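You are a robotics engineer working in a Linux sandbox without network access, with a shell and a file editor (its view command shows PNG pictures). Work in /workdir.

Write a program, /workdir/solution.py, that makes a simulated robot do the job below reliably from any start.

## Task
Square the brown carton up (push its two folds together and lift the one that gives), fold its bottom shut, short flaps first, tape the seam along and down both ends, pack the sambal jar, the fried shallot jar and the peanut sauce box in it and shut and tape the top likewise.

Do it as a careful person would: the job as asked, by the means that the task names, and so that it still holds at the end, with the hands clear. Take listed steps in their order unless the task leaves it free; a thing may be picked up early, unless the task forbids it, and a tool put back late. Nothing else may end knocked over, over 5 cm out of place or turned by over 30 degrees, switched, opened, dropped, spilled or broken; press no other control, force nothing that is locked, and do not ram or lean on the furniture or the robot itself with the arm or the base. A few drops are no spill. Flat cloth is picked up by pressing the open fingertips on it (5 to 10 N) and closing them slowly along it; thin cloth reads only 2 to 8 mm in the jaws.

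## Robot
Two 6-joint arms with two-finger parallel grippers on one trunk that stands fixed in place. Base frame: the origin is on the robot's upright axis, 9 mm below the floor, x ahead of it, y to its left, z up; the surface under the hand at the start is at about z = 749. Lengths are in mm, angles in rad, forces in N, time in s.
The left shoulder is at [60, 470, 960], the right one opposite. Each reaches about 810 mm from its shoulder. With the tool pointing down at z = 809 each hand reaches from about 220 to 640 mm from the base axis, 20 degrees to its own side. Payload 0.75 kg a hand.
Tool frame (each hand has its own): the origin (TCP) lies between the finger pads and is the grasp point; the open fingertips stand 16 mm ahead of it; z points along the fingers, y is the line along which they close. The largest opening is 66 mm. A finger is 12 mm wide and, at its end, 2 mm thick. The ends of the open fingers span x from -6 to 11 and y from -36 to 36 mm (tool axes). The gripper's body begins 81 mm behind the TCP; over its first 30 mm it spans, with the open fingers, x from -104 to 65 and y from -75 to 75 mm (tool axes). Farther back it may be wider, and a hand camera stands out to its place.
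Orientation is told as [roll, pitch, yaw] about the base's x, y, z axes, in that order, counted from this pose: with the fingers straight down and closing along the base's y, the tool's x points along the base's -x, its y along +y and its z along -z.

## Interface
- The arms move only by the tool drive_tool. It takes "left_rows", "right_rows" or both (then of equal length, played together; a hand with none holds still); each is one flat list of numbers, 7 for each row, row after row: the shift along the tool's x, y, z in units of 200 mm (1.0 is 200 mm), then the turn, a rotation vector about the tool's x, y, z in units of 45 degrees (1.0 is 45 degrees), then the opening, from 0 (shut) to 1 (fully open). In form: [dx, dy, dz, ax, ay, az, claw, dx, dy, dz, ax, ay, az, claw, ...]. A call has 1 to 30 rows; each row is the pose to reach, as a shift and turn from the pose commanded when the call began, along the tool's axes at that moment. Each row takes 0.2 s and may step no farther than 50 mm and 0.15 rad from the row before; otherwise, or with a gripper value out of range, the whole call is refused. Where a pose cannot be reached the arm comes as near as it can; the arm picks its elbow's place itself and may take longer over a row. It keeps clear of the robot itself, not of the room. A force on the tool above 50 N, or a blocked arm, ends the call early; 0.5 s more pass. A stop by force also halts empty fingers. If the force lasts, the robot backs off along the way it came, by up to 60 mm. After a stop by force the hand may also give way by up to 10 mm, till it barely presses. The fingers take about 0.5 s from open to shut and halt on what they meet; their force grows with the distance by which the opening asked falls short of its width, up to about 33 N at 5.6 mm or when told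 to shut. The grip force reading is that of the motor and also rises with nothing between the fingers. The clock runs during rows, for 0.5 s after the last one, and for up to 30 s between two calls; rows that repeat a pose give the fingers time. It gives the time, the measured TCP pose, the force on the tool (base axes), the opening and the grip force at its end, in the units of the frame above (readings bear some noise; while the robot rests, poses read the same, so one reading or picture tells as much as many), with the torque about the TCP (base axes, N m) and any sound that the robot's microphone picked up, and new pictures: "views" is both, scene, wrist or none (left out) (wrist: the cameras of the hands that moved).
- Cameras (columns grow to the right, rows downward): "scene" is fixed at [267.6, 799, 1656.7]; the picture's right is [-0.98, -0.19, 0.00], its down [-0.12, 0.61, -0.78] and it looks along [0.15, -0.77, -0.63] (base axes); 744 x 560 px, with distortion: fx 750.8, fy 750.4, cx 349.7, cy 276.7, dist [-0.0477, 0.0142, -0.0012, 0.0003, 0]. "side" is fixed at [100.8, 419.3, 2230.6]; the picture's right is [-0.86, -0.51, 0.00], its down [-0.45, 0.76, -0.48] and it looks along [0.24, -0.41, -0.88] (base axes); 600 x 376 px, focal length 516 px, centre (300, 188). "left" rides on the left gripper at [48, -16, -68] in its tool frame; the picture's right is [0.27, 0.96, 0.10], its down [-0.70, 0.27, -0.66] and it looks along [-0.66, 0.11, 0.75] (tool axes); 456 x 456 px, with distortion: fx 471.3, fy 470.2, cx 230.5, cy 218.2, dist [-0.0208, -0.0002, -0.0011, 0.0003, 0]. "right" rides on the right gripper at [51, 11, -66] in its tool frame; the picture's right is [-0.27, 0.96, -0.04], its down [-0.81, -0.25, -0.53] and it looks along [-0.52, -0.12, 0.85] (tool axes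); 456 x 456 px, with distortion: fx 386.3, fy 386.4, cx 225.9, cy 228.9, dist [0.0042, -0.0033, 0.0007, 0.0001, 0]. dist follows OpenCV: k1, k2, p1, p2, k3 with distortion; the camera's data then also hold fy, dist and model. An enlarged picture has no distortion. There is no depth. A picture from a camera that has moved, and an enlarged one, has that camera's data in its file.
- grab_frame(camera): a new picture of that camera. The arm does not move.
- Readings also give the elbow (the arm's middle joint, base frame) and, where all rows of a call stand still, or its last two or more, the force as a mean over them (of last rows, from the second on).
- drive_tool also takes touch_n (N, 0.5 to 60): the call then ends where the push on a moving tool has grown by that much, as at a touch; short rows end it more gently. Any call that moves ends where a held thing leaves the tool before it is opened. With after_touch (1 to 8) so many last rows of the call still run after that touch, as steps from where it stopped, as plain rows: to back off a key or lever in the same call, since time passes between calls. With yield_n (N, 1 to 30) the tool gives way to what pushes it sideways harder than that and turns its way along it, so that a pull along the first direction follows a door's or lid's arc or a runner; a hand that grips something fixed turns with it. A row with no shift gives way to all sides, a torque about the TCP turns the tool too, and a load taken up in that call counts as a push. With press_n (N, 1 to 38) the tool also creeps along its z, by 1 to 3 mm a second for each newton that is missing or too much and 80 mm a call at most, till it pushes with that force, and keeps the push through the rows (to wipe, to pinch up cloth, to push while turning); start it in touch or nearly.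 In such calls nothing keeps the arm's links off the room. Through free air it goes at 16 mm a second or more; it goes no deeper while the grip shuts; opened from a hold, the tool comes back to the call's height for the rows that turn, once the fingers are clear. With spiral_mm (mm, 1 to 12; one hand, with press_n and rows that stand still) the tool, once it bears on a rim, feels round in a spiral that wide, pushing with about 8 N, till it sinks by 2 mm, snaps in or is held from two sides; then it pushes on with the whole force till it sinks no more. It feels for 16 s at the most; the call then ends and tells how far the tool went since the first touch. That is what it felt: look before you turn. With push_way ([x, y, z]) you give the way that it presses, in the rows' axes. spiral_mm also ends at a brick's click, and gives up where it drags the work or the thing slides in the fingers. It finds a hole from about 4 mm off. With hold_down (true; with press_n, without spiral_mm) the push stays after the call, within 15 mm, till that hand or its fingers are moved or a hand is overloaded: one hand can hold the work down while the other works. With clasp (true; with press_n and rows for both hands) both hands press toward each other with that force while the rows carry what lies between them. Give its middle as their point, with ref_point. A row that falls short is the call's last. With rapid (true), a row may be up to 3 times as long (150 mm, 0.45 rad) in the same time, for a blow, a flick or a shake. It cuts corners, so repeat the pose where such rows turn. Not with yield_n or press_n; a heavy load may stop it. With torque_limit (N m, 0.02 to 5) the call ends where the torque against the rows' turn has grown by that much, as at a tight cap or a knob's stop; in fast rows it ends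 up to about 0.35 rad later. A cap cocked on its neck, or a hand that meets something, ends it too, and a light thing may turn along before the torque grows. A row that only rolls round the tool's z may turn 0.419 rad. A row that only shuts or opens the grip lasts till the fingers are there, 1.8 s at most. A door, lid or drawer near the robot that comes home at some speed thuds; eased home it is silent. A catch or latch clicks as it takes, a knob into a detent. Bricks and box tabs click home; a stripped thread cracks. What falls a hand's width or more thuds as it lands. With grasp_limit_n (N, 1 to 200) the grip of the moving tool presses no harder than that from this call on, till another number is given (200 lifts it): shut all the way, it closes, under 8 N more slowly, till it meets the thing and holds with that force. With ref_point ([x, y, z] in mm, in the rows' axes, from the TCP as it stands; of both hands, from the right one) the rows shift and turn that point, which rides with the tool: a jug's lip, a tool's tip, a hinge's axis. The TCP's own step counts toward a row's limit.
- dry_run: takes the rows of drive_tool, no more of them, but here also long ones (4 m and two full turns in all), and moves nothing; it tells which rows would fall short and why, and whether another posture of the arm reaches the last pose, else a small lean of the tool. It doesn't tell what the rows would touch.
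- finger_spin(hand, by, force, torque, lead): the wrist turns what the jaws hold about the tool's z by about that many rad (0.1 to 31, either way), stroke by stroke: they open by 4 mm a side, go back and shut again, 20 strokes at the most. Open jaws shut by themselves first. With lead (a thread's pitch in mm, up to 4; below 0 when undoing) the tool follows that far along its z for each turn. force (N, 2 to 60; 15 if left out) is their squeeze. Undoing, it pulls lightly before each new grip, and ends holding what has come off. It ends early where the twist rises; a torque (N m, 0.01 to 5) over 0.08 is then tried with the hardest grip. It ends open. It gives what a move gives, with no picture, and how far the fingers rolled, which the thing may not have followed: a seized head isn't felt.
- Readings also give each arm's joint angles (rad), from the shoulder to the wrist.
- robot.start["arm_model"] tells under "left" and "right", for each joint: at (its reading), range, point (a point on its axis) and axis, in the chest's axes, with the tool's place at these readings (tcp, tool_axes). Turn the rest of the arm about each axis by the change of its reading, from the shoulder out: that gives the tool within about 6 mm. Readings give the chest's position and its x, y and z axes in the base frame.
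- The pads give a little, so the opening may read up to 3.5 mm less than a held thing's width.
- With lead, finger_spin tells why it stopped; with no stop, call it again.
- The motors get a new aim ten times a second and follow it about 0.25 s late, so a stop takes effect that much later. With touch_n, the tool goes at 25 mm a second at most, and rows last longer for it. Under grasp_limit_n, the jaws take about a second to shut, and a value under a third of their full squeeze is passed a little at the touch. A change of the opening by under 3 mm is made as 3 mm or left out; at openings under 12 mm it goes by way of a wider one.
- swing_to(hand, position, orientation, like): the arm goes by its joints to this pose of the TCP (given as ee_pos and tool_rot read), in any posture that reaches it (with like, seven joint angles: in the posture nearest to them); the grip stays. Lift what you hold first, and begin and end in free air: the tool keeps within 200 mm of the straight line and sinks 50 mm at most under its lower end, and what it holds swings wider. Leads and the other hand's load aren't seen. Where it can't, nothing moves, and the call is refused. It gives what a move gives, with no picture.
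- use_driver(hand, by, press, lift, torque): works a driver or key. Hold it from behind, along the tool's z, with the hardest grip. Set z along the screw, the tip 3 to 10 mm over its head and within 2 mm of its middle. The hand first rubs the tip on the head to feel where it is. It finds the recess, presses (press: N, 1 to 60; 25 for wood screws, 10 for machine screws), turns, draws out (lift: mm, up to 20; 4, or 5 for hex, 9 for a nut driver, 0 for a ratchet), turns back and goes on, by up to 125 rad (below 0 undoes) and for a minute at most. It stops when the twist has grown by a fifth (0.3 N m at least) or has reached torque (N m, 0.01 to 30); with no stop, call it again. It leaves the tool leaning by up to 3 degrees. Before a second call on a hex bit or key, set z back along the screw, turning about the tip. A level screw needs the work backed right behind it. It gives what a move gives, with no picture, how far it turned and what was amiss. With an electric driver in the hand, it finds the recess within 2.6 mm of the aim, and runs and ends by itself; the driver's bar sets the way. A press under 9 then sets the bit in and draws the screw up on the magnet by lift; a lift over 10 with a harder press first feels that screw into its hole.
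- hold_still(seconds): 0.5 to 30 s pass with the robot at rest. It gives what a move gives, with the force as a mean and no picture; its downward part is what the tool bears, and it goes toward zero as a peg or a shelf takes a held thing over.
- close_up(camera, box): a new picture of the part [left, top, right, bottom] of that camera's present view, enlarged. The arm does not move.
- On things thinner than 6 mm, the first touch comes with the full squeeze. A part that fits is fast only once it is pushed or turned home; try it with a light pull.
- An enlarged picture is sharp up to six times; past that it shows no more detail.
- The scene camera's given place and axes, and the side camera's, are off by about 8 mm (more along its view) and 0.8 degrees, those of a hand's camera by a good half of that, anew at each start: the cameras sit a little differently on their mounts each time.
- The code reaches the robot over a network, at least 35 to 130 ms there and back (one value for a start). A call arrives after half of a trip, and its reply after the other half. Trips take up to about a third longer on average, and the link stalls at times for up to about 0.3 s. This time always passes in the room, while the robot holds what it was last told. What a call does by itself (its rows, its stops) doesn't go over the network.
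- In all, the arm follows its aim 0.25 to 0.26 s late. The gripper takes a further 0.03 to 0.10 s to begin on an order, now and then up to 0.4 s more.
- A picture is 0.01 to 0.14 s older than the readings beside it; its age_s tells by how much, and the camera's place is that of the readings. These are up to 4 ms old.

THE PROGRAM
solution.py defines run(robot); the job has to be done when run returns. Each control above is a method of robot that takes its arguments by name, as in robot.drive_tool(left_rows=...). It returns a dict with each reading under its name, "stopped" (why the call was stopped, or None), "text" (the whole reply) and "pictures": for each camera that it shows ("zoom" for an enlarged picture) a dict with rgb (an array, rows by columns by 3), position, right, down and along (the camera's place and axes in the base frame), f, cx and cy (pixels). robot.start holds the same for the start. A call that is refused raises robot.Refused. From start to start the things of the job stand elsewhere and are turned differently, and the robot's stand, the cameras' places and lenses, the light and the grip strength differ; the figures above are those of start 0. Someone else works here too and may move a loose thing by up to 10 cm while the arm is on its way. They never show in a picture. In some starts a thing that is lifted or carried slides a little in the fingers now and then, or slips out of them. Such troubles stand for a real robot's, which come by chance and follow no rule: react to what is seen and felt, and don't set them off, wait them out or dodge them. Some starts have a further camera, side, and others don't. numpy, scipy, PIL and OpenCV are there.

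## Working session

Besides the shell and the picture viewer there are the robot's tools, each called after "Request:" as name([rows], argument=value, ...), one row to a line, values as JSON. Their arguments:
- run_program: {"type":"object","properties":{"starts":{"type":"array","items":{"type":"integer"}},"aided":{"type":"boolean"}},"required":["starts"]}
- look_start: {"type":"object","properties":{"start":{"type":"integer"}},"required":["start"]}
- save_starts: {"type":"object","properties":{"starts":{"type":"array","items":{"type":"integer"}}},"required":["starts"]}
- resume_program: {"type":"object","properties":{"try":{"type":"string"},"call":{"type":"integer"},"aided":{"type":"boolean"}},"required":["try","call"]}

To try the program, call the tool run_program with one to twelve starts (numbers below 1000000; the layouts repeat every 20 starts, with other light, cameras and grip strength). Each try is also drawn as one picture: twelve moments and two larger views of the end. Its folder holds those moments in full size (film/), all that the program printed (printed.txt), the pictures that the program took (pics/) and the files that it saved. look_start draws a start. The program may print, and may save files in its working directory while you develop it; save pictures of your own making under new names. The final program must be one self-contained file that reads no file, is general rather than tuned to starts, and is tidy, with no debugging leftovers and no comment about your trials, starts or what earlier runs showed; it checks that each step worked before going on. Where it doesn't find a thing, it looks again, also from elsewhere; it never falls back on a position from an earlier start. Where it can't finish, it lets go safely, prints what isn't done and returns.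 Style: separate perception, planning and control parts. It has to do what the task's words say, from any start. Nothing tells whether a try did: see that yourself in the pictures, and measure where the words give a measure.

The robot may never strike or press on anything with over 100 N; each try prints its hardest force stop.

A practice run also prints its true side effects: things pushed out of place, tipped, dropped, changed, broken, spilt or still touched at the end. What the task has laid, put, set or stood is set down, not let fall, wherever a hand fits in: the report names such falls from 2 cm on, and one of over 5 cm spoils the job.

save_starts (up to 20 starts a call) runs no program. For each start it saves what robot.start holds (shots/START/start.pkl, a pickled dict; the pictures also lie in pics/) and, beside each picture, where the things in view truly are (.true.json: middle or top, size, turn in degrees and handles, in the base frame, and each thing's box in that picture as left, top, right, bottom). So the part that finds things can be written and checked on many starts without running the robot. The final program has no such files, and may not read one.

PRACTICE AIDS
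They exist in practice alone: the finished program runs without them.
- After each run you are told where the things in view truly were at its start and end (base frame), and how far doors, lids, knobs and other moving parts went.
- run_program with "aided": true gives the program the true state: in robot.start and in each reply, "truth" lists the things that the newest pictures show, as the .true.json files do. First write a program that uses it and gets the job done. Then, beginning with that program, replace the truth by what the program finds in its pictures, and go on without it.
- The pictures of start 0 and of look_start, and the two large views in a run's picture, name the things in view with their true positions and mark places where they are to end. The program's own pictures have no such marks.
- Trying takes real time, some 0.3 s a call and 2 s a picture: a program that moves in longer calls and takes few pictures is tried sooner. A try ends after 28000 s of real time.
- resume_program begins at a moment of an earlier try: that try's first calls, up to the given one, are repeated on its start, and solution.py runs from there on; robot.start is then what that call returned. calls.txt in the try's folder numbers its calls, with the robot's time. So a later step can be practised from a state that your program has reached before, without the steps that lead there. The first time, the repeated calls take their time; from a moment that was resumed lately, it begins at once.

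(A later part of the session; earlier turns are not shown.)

View /workdir/runs/083_start122/film.png

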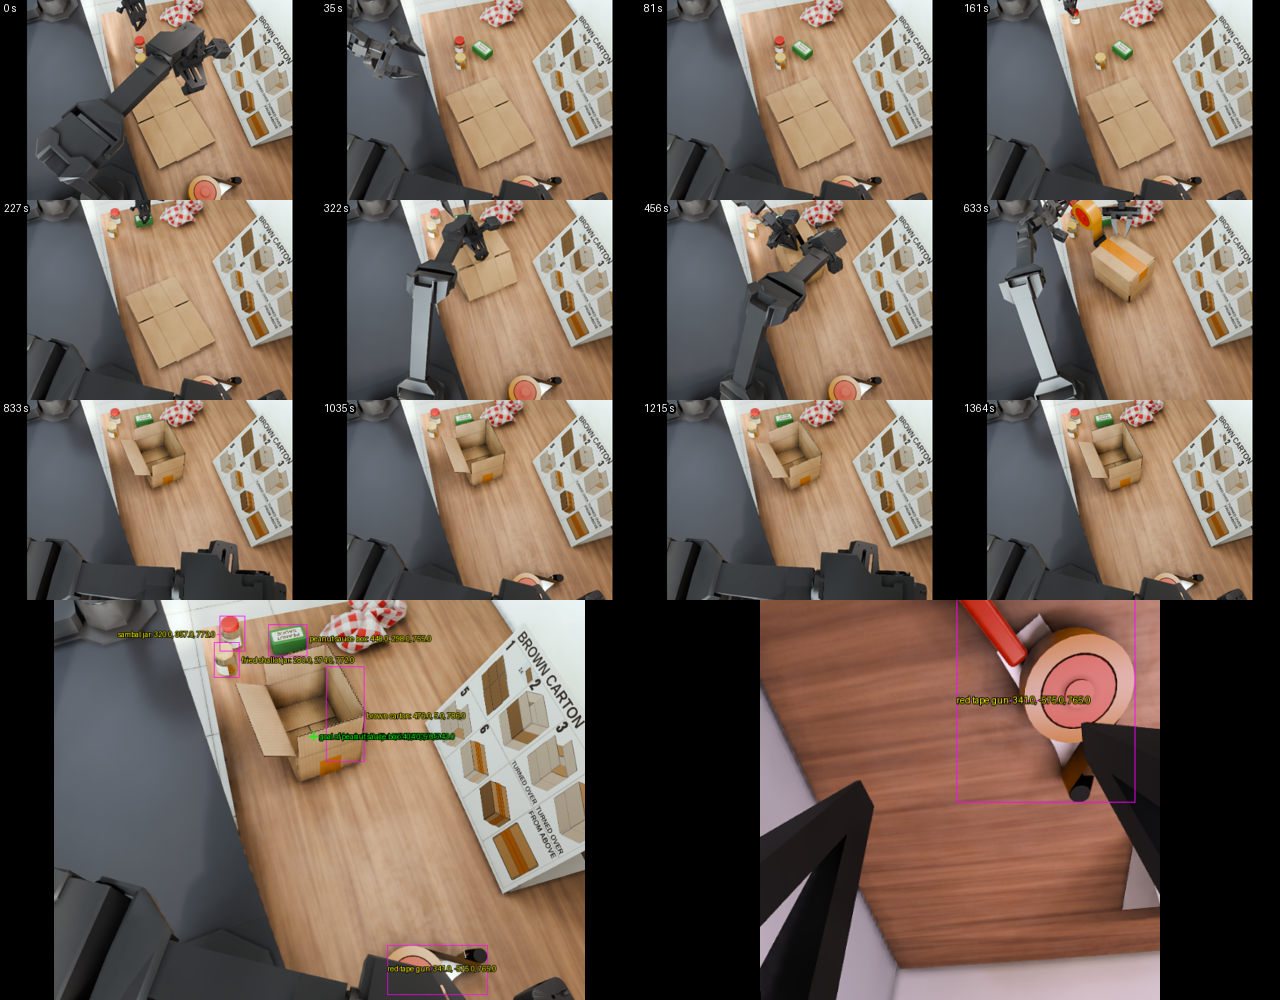

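```bash
cd /workdir && ls && wc -l src/* && ls runs 2>/dev/null | tail -30; cat f.sh b.sh; cmp solution.py old/final_083.py && echo same
```

```text
__pycache__
b.sh
exp
f.sh
g.sh
l.sh
lq.sh
ls.sh
mk.sh
mont.py
old
pics
runs
shots
solution.py
src
start0
t.sh
tmp
   188 src/a_geometry.py
   183 src/b_kinematics.py
   243 src/c_control.py
   254 src/d_vision.py
    92 src/dev.py
   331 src/e2_wire.py
    96 src/e2x_table.py
   114 src/e_calib.py
   179 src/f_model.py
   189 src/g_route.py
   205 src/h2_eyes.py
   401 src/h_plan.py
   467 src/i_skills.py
   184 src/j_job.py
  3126 total
076_start113
077_start113
078_start113
079_start113
080_start100
080_start101
080_start102
080_start103
080_start105
080_start106
080_start108
080_start110
080_start115
080_start116
080_start117
080_start118
081_start106
082_start106
083_start120
083_start121
083_start122
083_start123
083_start124
083_start125
083_start126
083_start127
083_start128
083_start129
083_start130
083_start131
#!/bin/bash
cd /workdir
cat src/a_geometry.py src/b_kinematics.py src/c_control.py src/f_model.py src/d_vision.py src/e_calib.py src/e2*.py src/g_route.py src/h_plan.py src/h2*.py src/i_skills.py src/j_job.py > solution.py; python3 -m py_compile solution.py
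#!/bin/bash
# b.sh harness.py [resume state path or -] [stop step]
cd /workdir; R=None; [ -n "$2" ] && [ "$2" != - ] && R="'$2'"; echo "RESUME=$R; STOP=${3:-None}" > tmp/cfg.py
cat src/a_geometry.py src/b_kinematics.py src/c_control.py src/f_model.py src/d_vision.py src/e_calib.py src/e2*.py src/g_route.py src/h_plan.py src/h2*.py src/i_skills.py src/j_job.py src/dev.py tmp/cfg.py $1 2>/dev/null > solution.py; python3 -m py_compile solution.py
same
```

```bash
cd /workdir && cat src/e2_wire.py
```

```text
# ======================================================================================
# Perception: finding things by their edges
# ======================================================================================

def placed(pose, edges):
    """Edges are rows of a point, a tangent and the outward normals of the two faces that meet there."""
    edges = edges @ pose[:3, :3].T
    edges[:, 0] += pose[:3, 3]
    return edges


@functools.cache
def cube_edges(counts):
    axes, rows = np.eye(3), []
    for i, a, b in itertools.product(range(3), (-1, 1), (-1, 1)):
        first, second = a * axes[i - 1], b * axes[i - 2]
        rows += [[first + second + t * axes[i], axes[i], first, second] for t in np.linspace(-1, 1, 2 * counts[i] + 1)[1::2]]
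    return np.array(rows)


def box_edges(box, counts):
    edges = cube_edges(tuple(counts)).copy()
    edges[:, 0] *= box.half
    return placed(box.pose, edges)


def ring_edges(pose, centre, radius, count, top=True):
    """The rim of an upright cylinder's top, or else of its foot."""
    out = spin(2, np.arange(count) * 2 * np.pi / count)[:, :3, 0]
    return placed(pose, np.stack([centre + radius * out, np.cross(UP, out), out, 0 * out + UP if top else out], 1))


def flank_edges(pose, radius, heights):
    """Lines up a cylinder's side, of which those on its outline show."""
    out, left, right = (spin(2, rad(np.arange(0, 360, 20) + turn))[:, :3, 0] for turn in (0, 10, -10))
    return placed(pose, np.concatenate([np.stack([z * UP + radius * out, 0 * out + UP, left, right], 1) for z in heights]))


class Wire:
    """Points on a thing's edges."""

    def __init__(self, thing):
        pose, self.solids = thing.pose, []
        if isinstance(thing, Carton):
            self.solids = thing.panels()
            parts = [box_edges(panel, (panel.half / 7).astype(int)) for panel in self.solids]
            for end, side in np.argwhere(np.abs(thing.flaps) < .4):      # an unbent crease hardly shows
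                flap = 4 + 4 * end + side
                for part, sign in ((parts[side], 1), (parts[flap], -1)):
                    part[(sign * part[:, 2:] @ self.solids[flap].pose[:3, 2]).max(1) > .7, 2:] = 0
            for flap in (4 + FAR, 4 + NEAR) if thing.shut(UPPER) else ():  # the tape's edges show instead of the seam
                tip = self.solids[flap].pose[:3, 2]
                parts[flap][(parts[flap][:, 2:] @ tip).max(1) > .7, 0] -= Gun.TAPE / 2 * tip
        elif isinstance(thing, Gun):
            self.solids = [Box(pose @ shift(Gun.ROLL + 29 * UP), vec(45, 45, 23))]
            parts = [ring_edges(pose, Gun.ROLL + 54 * UP, Gun.ROLL_RADIUS, 36),
                     ring_edges(pose @ shift(Gun.ROLL + 5 * UP) @ spin(1, np.pi), 0, Gun.ROLL_RADIUS, 36)[2:17],
                     ring_edges(pose, Gun.ROLL + 55 * UP, 37, 28),
                     ring_edges(pose, Gun.ROLLER + 26 * UP, Gun.ROLLER_RADIUS, 10),
                     placed(pose, box_edges(Gun.HANDLE, (14, 2, 2)))]
        elif thing.round:
            lid, height = thing.LID * thing.size[0] / 2, thing.size[2]
            parts = [ring_edges(pose, height * UP, lid, 32), ring_edges(pose, (height - 13.5) * UP, lid, 20, top=False)]
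            if thing.fallen():
                parts += [flank_edges(pose, lid, height - vec(3, 6, 9, 12)),
                          flank_edges(pose, thing.size[0] / 2, height * np.linspace(.15, .55, 5))]
        else:
            parts = [box_edges(thing.box(), (10, 6, 4))]
        edges = np.concatenate(parts)
        self.points, self.tangents, self.faces = edges[:, 0], edges[:, 1], edges[:, 2:]

    def seen(self, view, others=()):
        """Which points neither the thing itself nor some other boxes hide."""
        facing = np.einsum("nfk,nk->nf", self.faces, unit(view.eye - self.points))
        bend = norm(self.faces[:, 0] - self.faces[:, 1])
        seen = np.where((bend > .1) & (bend < .5), facing.prod(1) < 0, facing.max(1) > .1)
        for box in (*self.solids, *others):
            seen &= ~box.hides(self.points + .4 * self.faces.sum(1), view.eye)
        return seen


def moved(thing, x, y, yaw):
    return replace(thing, pose=shift(x, y, 0) @ about(thing.pose[:3, 3], yaw * UP) @ thing.pose)


def shows_turn(thing):
    return not isinstance(thing, Good) or not thing.round or thing.fallen()


class Sight:
    """Some views of a place, in which things are looked for. Boxes round other things may be given."""

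    def __init__(self, views, place, others=()):
        self.views, self.others, self.fields = views, others, {}
        self.pixels = [norm(view.eye - place) / view.focal[0] for view in views]

    def _field(self, index, cell):
        if (index, cell) not in self.fields:
            view, scale = self.views[index], min(1, self.pixels[index] / cell)
            tones, room = (cv2.resize(image, None, fx=scale, fy=scale, interpolation=cv2.INTER_AREA)
                           for image in (view.tones(.5), np.float32(view.room > 1)))
            self.fields[index, cell] = edge_directions(tones, room > .99, .9), scale
        return self.fields[index, cell]

    def _likeness(self, index, wire, cell, offsets, every=1):
        """For each offset of a wire, how much of it lies on edges of a view, at a coarseness (mm)."""
        view = self.views[index]
        seen = np.flatnonzero(wire.seen(view, self.others))[::every]
        if not len(seen):
            return np.zeros(len(offsets))
        x, y = view.outline(wire.points[seen], wire.tangents[seen])[1].T
        directions, scale = self._field(index, cell)
        found = sample(directions, (view.project(wire.points[seen] + offsets[:, None]) + .5) * scale - .5)
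        return (found * np.c_[x * x - y * y, 2 * x * y]).sum((1, 2))

    def likeness(self, thing, cell, toll=0.):
        """How much of a thing's edges the views have, less a toll for each edge point that they should show."""
        wire = Wire(thing)
        return sum(self._likeness(index, wire, cell, np.zeros((1, 3)))[0] - toll * self._shown(index, wire)
                   for index in range(len(self.views)))

    def _shown(self, index, wire):
        return (wire.seen(self.views[index], self.others) & self.views[index].shows(wire.points, 4)).sum()

    def agreement(self, thing):
        """How well (up to 1) a thing's edges lie on those of the views; little, if few of them are shown."""
        wire, total, shown = Wire(thing), 0, 0
        for index, view in enumerate(self.views):
            slack = np.array(list(itertools.product((-1.2, 0, 1.2), repeat=2))) @ view.pose[:3, :2].T
            total += self._likeness(index, wire, 1.2, slack).max()
            shown += self._shown(index, wire)
        return total / max(shown, 24)

    def candidates(self, thing, half, yaws, cell, count):
        """The likeliest places for a thing within some half widths of where it is, turned by one of some angles."""
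        offsets = Plan(np.zeros(3), half, 1.5 * cell).points.reshape(-1, 3)
        wires = [Wire(moved(thing, 0, 0, yaw)) for yaw in yaws]
        scores = np.array([sum(self._likeness(index, wire, cell, offsets, 1 + len(wire.points) // 400)
                               for index in range(len(self.views))) for wire in wires])
        best, found = scores.max(0), []
        for _ in range(count):
            k = best.argmax()
            found.append(moved(thing, *offsets[k, :2], yaws[scores[:, k].argmax()]))
            best[norm(offsets - offsets[k]) < 5 * cell] = -np.inf
        return found

    def fit(self, make, doubt, reaches=(6, 4, 2.5, 2)):
        """The thing, made from unknowns with some doubt about zero, whose edges lie best on those of the views.

        Each view may be off by a little on its own.
        """
        count, scale = len(doubt), np.r_[doubt, [1.5] * 2 * len(self.views)]
        unknowns = 0 * scale

        def shifted(points, v):
            return [points + view.pose[:3, :2] @ step for view, step in zip(self.views, v[count:].reshape(-1, 2))]

        def misses(v):
            each = zip(found, shifted(Wire(make(v[:count])).points, v), self.pixels)
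            return np.concatenate([edges.misses(points) * min(1, pixel / .7) for edges, points, pixel in each])

        for reach in reaches:
            wire = Wire(make(unknowns[:count]))
            found = [Edges(view, points, wire.tangents, max(2, round(reach / pixel)), wire.seen(view, self.others))
                     for view, points, pixel in zip(self.views, shifted(wire.points, unknowns), self.pixels)]
            tight = np.r_[doubt, scale[count:] * min(1, (2.5 / reach) ** 3)]
            unknowns, _ = solve(misses, unknowns, tight, reach / 4, mean=0 * scale, rounds=1)
        return make(unknowns[:count])


def surest(sight, things, enough):
    """The thing that agrees best with the views, or None if it does not agree well enough."""
    score, thing = max(((sight.agreement(thing), thing) for thing in things), key=lambda pair: pair[0], default=(0, None))
    return thing if score > enough else None


def redness(views, jar):
    lid = apply(jar.pose, (jar.size[2] - 5) * UP)
    return np.median([sample(view.tones(2), view.project(lid))[1] for view in views if view.shows(lid)] or [0])


def fit_good(sight, good, doubt=3.):
    """A good fitted to the views, with some doubt (mm) about its size."""
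    def make(v):
        wider = good.size * [1, 1, 0] * v[3] / good.size[1]
        return replace(moved(good, v[0], v[1], v[2] * shows_turn(good)), size=good.size + wider + v[4] * UP)
    return sight.fit(make, vec(10, 10, .2, doubt, doubt), (4, 3, 2, 2))


def find_jars(views, place, half, fallen=False):
    """Jars within some half widths of a place on the table, the surest first; if asked, those on their sides too."""
    sight, found = Sight(views, place), []
    for height in (70, 80, 75):
        jar = Good("jar", shift(place), vec(54, 54, height), True)
        found += [fit_good(sight, there) for there in sight.candidates(jar, half, [0], 2.6, 4)]
    for rough in sight.candidates(jar.toppled(), half, rad(np.arange(0, 360, 12)), 3, 6) if fallen else ():
        found.append(fit_good(sight, sight.candidates(rough, (24, 24), rad(np.arange(-20, 21, 4)), 1.6, 1)[0], 1.5))
    jars = []
    for score, jar in sorted(((sight.agreement(jar), jar) for jar in found), key=lambda pair: -pair[0]):
        if score > (.7 if jar.fallen() else .58) and all(gap(jar.box().pose, other.box().pose)[0] > 45 for other in jars):
            jars.append(jar)
    return jars


def find_colour(views, place, half, matches):
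    """Where within some half widths of a place on the table the views show most of a colour, given as a test of tints."""
    plan, amount = Plan(place + 25 * UP, half, 5.), 0
    for view in views:
        _, red, yellow = np.moveaxis(view.tones(1), -1, 0)
        mask = np.float32(matches(red, yellow) & (view.room > 0))
        amount = amount + np.sqrt(cv2.GaussianBlur(plan.draw(view, mask), (0, 0), 5))
    return plan.points.reshape(-1, 3)[np.argmax(amount)] - 25 * UP


def find_box(views, place, half):
    """The green box within some half widths of a place on the table, on whichever face it lies; or None."""
    place = find_colour(views, place, half, lambda red, yellow: (red < -.25) & (yellow > 0))
    sight, found = Sight(views, place), []
    for size in (vec(85, 50, 40), vec(85, 40, 50), vec(50, 40, 85)):
        for rough in sight.candidates(Good(BOX, shift(place), size, False), (36, 36), rad(np.arange(0, 180, 6)), 3, 2):
            for wider, higher in itertools.product((.94, 1, 1.06), (.95, 1.05)):
                sized = replace(rough, size=size * [wider, wider, higher])
                found.append(fit_good(sight, sight.candidates(sized, (12, 12), rad([-3, 0, 3]), 2, 1)[0]))
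        if surest(sight, found, .8):
            break
    return surest(sight, found, .6)


def fit_gun(sight, gun):
    def make(v):
        return moved(replace(gun, pose=gun.pose @ about(Gun.ROLL, v[3] * (gun.quarters == 1) * UP)), *v[:3])
    return sight.fit(make, vec(10, 10, .1, .1))


def find_gun(views, place, half):
    """The tape gun, found by its roll within some half widths of a place on the table, or None."""
    plan = Plan(place + 55 * UP, half, 3.)
    rims = np.concatenate([ring_edges(np.eye(4), 0, radius, 48) for radius in (37, Gun.ROLL_RADIUS)])
    _, roll, _ = plan.match(sum(plan.edge_field(view, 3) for view in views), edge_pattern(rims[:, 0], rims[:, 1]), [0])
    sight = Sight(views, roll[:3, 3])
    guns = [Gun(roll @ spin(2, yaw) @ shift(-Gun.ROLL - 55 * UP)) for yaw in rad(np.arange(0, 360, 2))]
    return surest(sight, [fit_gun(sight, max(guns, key=lambda gun: sight.likeness(gun, 3)))], .65)


def find_fallen_gun(views, place, half):
    """The tape gun however it rests, found by its red handle within some half widths of a place on the table, or None."""
    place = find_colour(views, place, half, lambda red, yellow: red > .4 + np.maximum(yellow, .4))
    sight, found = Sight(views, place), []
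    for gun in Gun.rests(shift(place)):
        for rough in sight.candidates(gun, (170, 170), rad(np.arange(0, 360, 5)), 5, 1 if gun.quarters == 1 else 3):
            found.append(fit_gun(sight, sight.candidates(rough, (9, 9), rad([-2, 0, 2]), 2, 1)[0]))
    return surest(sight, found, .65)


def find_roller(view, gun):
    """How far a hanging gun's roller is off along the gun's x and z, by its outline and its tape as seen from ahead; or None."""
    down, across = np.mgrid[-50:51, -75:76]
    points = apply(gun.pose, Gun.ROLLER + np.dstack([down, 0 * down, across]))
    tones, shown = sample(view.tones(.7), view.project(points)), view.shows(points)
    if not shown.any():
        return None
    tape = np.sign(tones @ WARMTH - np.percentile(tones[shown] @ WARMTH, [40, 95]).mean()) * shown
    upright = edge_directions(.35 * tones, shown, 1)[..., 0]
    down, across = down[25:-25, 40:-40], across[25:-25, 40:-40]
    below, beside = down - Gun.ROLLER_RADIUS, np.abs(across) - Gun.TAPE / 2
    band = np.where((beside <= 0) & (below <= 0), 1, -1)
    outline = (beside == 2) * (np.abs(below) < 14) * np.where(below < 0, 1, -1) - (below == 0) * (beside < 0)
    scores = sum(cv2.matchTemplate(np.float32(image), np.float32(weight * pattern / np.abs(pattern).sum()), cv2.TM_CCORR)
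                 for image, pattern, weight in ((tape, band, 1), (upright, outline, 2.5)))
    _, score, _, (column, row) = cv2.minMaxLoc(scores - (down[:, :1] / 35) ** 2)
    return vec(row - 25, 0, column - 40) if score > 1.45 else None


def fit_carton(sight, carton):
    """The carton fitted to the views: its place and, as far as they are free, its skew and its upper flaps."""
    def make(v):
        return replace(moved(carton, *v[:3]), skew=carton.skew + v[3], flaps=carton.flaps + [v[4:], np.zeros(4)])
    stiff = carton.skew > rad(80) or carton.shut(UPPER)
    return sight.fit(make, np.r_[10, 10, .1, vec(.05, .1, .1, .1, .1) * (.02 if stiff else 1)], (7, 5, 3, 2, 2))


def reshaped(sight, carton):
    """The carton in the shape that suits the views best: lying, with any skew; standing, with its upper flaps at any angle."""
    def best(shapes):
        return max([carton, *shapes], key=lambda shape: sight.likeness(shape, 2, .15) + 8 * (shape is carton))

    if not carton.standing():
        return best(replace(carton, skew=skew) for skew in rad(np.arange(-44, 90, 3)))
    for side in (FAR, NEAR, 0, 2):
        this = np.outer([1, 0], np.arange(4) == side)
        carton = best(replace(carton, flaps=np.where(this, angle, carton.flaps)) for angle in rad(np.arange(-90, 91, 5)))
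    return carton


def find_carton(views, guesses, others):
    """The carton at or near one of some guesses of its state, or None."""
    sight = Sight(views, guesses[0].bounds().pose[:3, 3], others)

    def search(shapes, half, yaws, count):
        return [fit_carton(sight, sight.candidates(rough, (6, 6), rad([-1.5, 0, 1.5]), 2, 1)[0])
                for shape in shapes for rough in sight.candidates(shape, (half, half), rad(yaws), 4, count)]

    found = search(guesses, 12, np.arange(-6, 7, 2), 1)
    if not surest(sight, found, .5):
        skewed = [replace(guesses[-1], skew=skew) for skew in rad(np.arange(-15, 80, 15)) if guesses[-1].flaps.max() < rad(60)]
        found += search(guesses + skewed, 120, np.arange(-30, 31, 3), 2)
    if not surest(sight, found, .35):
        found += search(guesses, 240, np.arange(-88, 90, 4), 2)
    return surest(sight, [fit_carton(sight, reshaped(sight, max(found, key=sight.agreement)))], .37)


def tape_contrast(views, carton):
    """Along the upper seam and down both ends, how much warmer the tape's way looks than the board beside it."""
    x, _, z = Carton.OUTER
    places = [(vec(along_seam, 0, z), UP) for along_seam in range(-90, 91, 20)]
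    places += [(vec(end * x, 0, height), end * X) for end in (-1, 1) for height in (40, 24, 8)]
    points, normals = np.swapaxes(places, 0, 1)
    points, contrast = apply(carton.pose, points + np.multiply.outer([[-12, 12], [-42, 42]], Y)[:, :, None]), 0
    for view in views:
        tape, board = sample(view.tones(2) @ WARMTH, view.project(points)).mean(1)
        facing = (unit(view.eye - points[0, 0]) * (normals @ carton.pose[:3, :3].T)).sum(1) > .2
        contrast = np.maximum(contrast, (tape - board) * (facing & view.shows(points).all((0, 1))))
    return contrast


def find_near(sight, thing):
    """A thing of known size and shape within a centimetre or so of where it is thought to be, or None."""
    rough = sight.candidates(thing, (15, 15), rad([-4, -2, 0, 2, 4]) if shows_turn(thing) else [0], 2, 2)
    doubt = vec(10, 10, .1 if shows_turn(thing) else 1e-4)
    return surest(sight, [sight.fit(lambda v: moved(there, *v), doubt, (4, 3, 2, 2)) for there in rough], .44)
```

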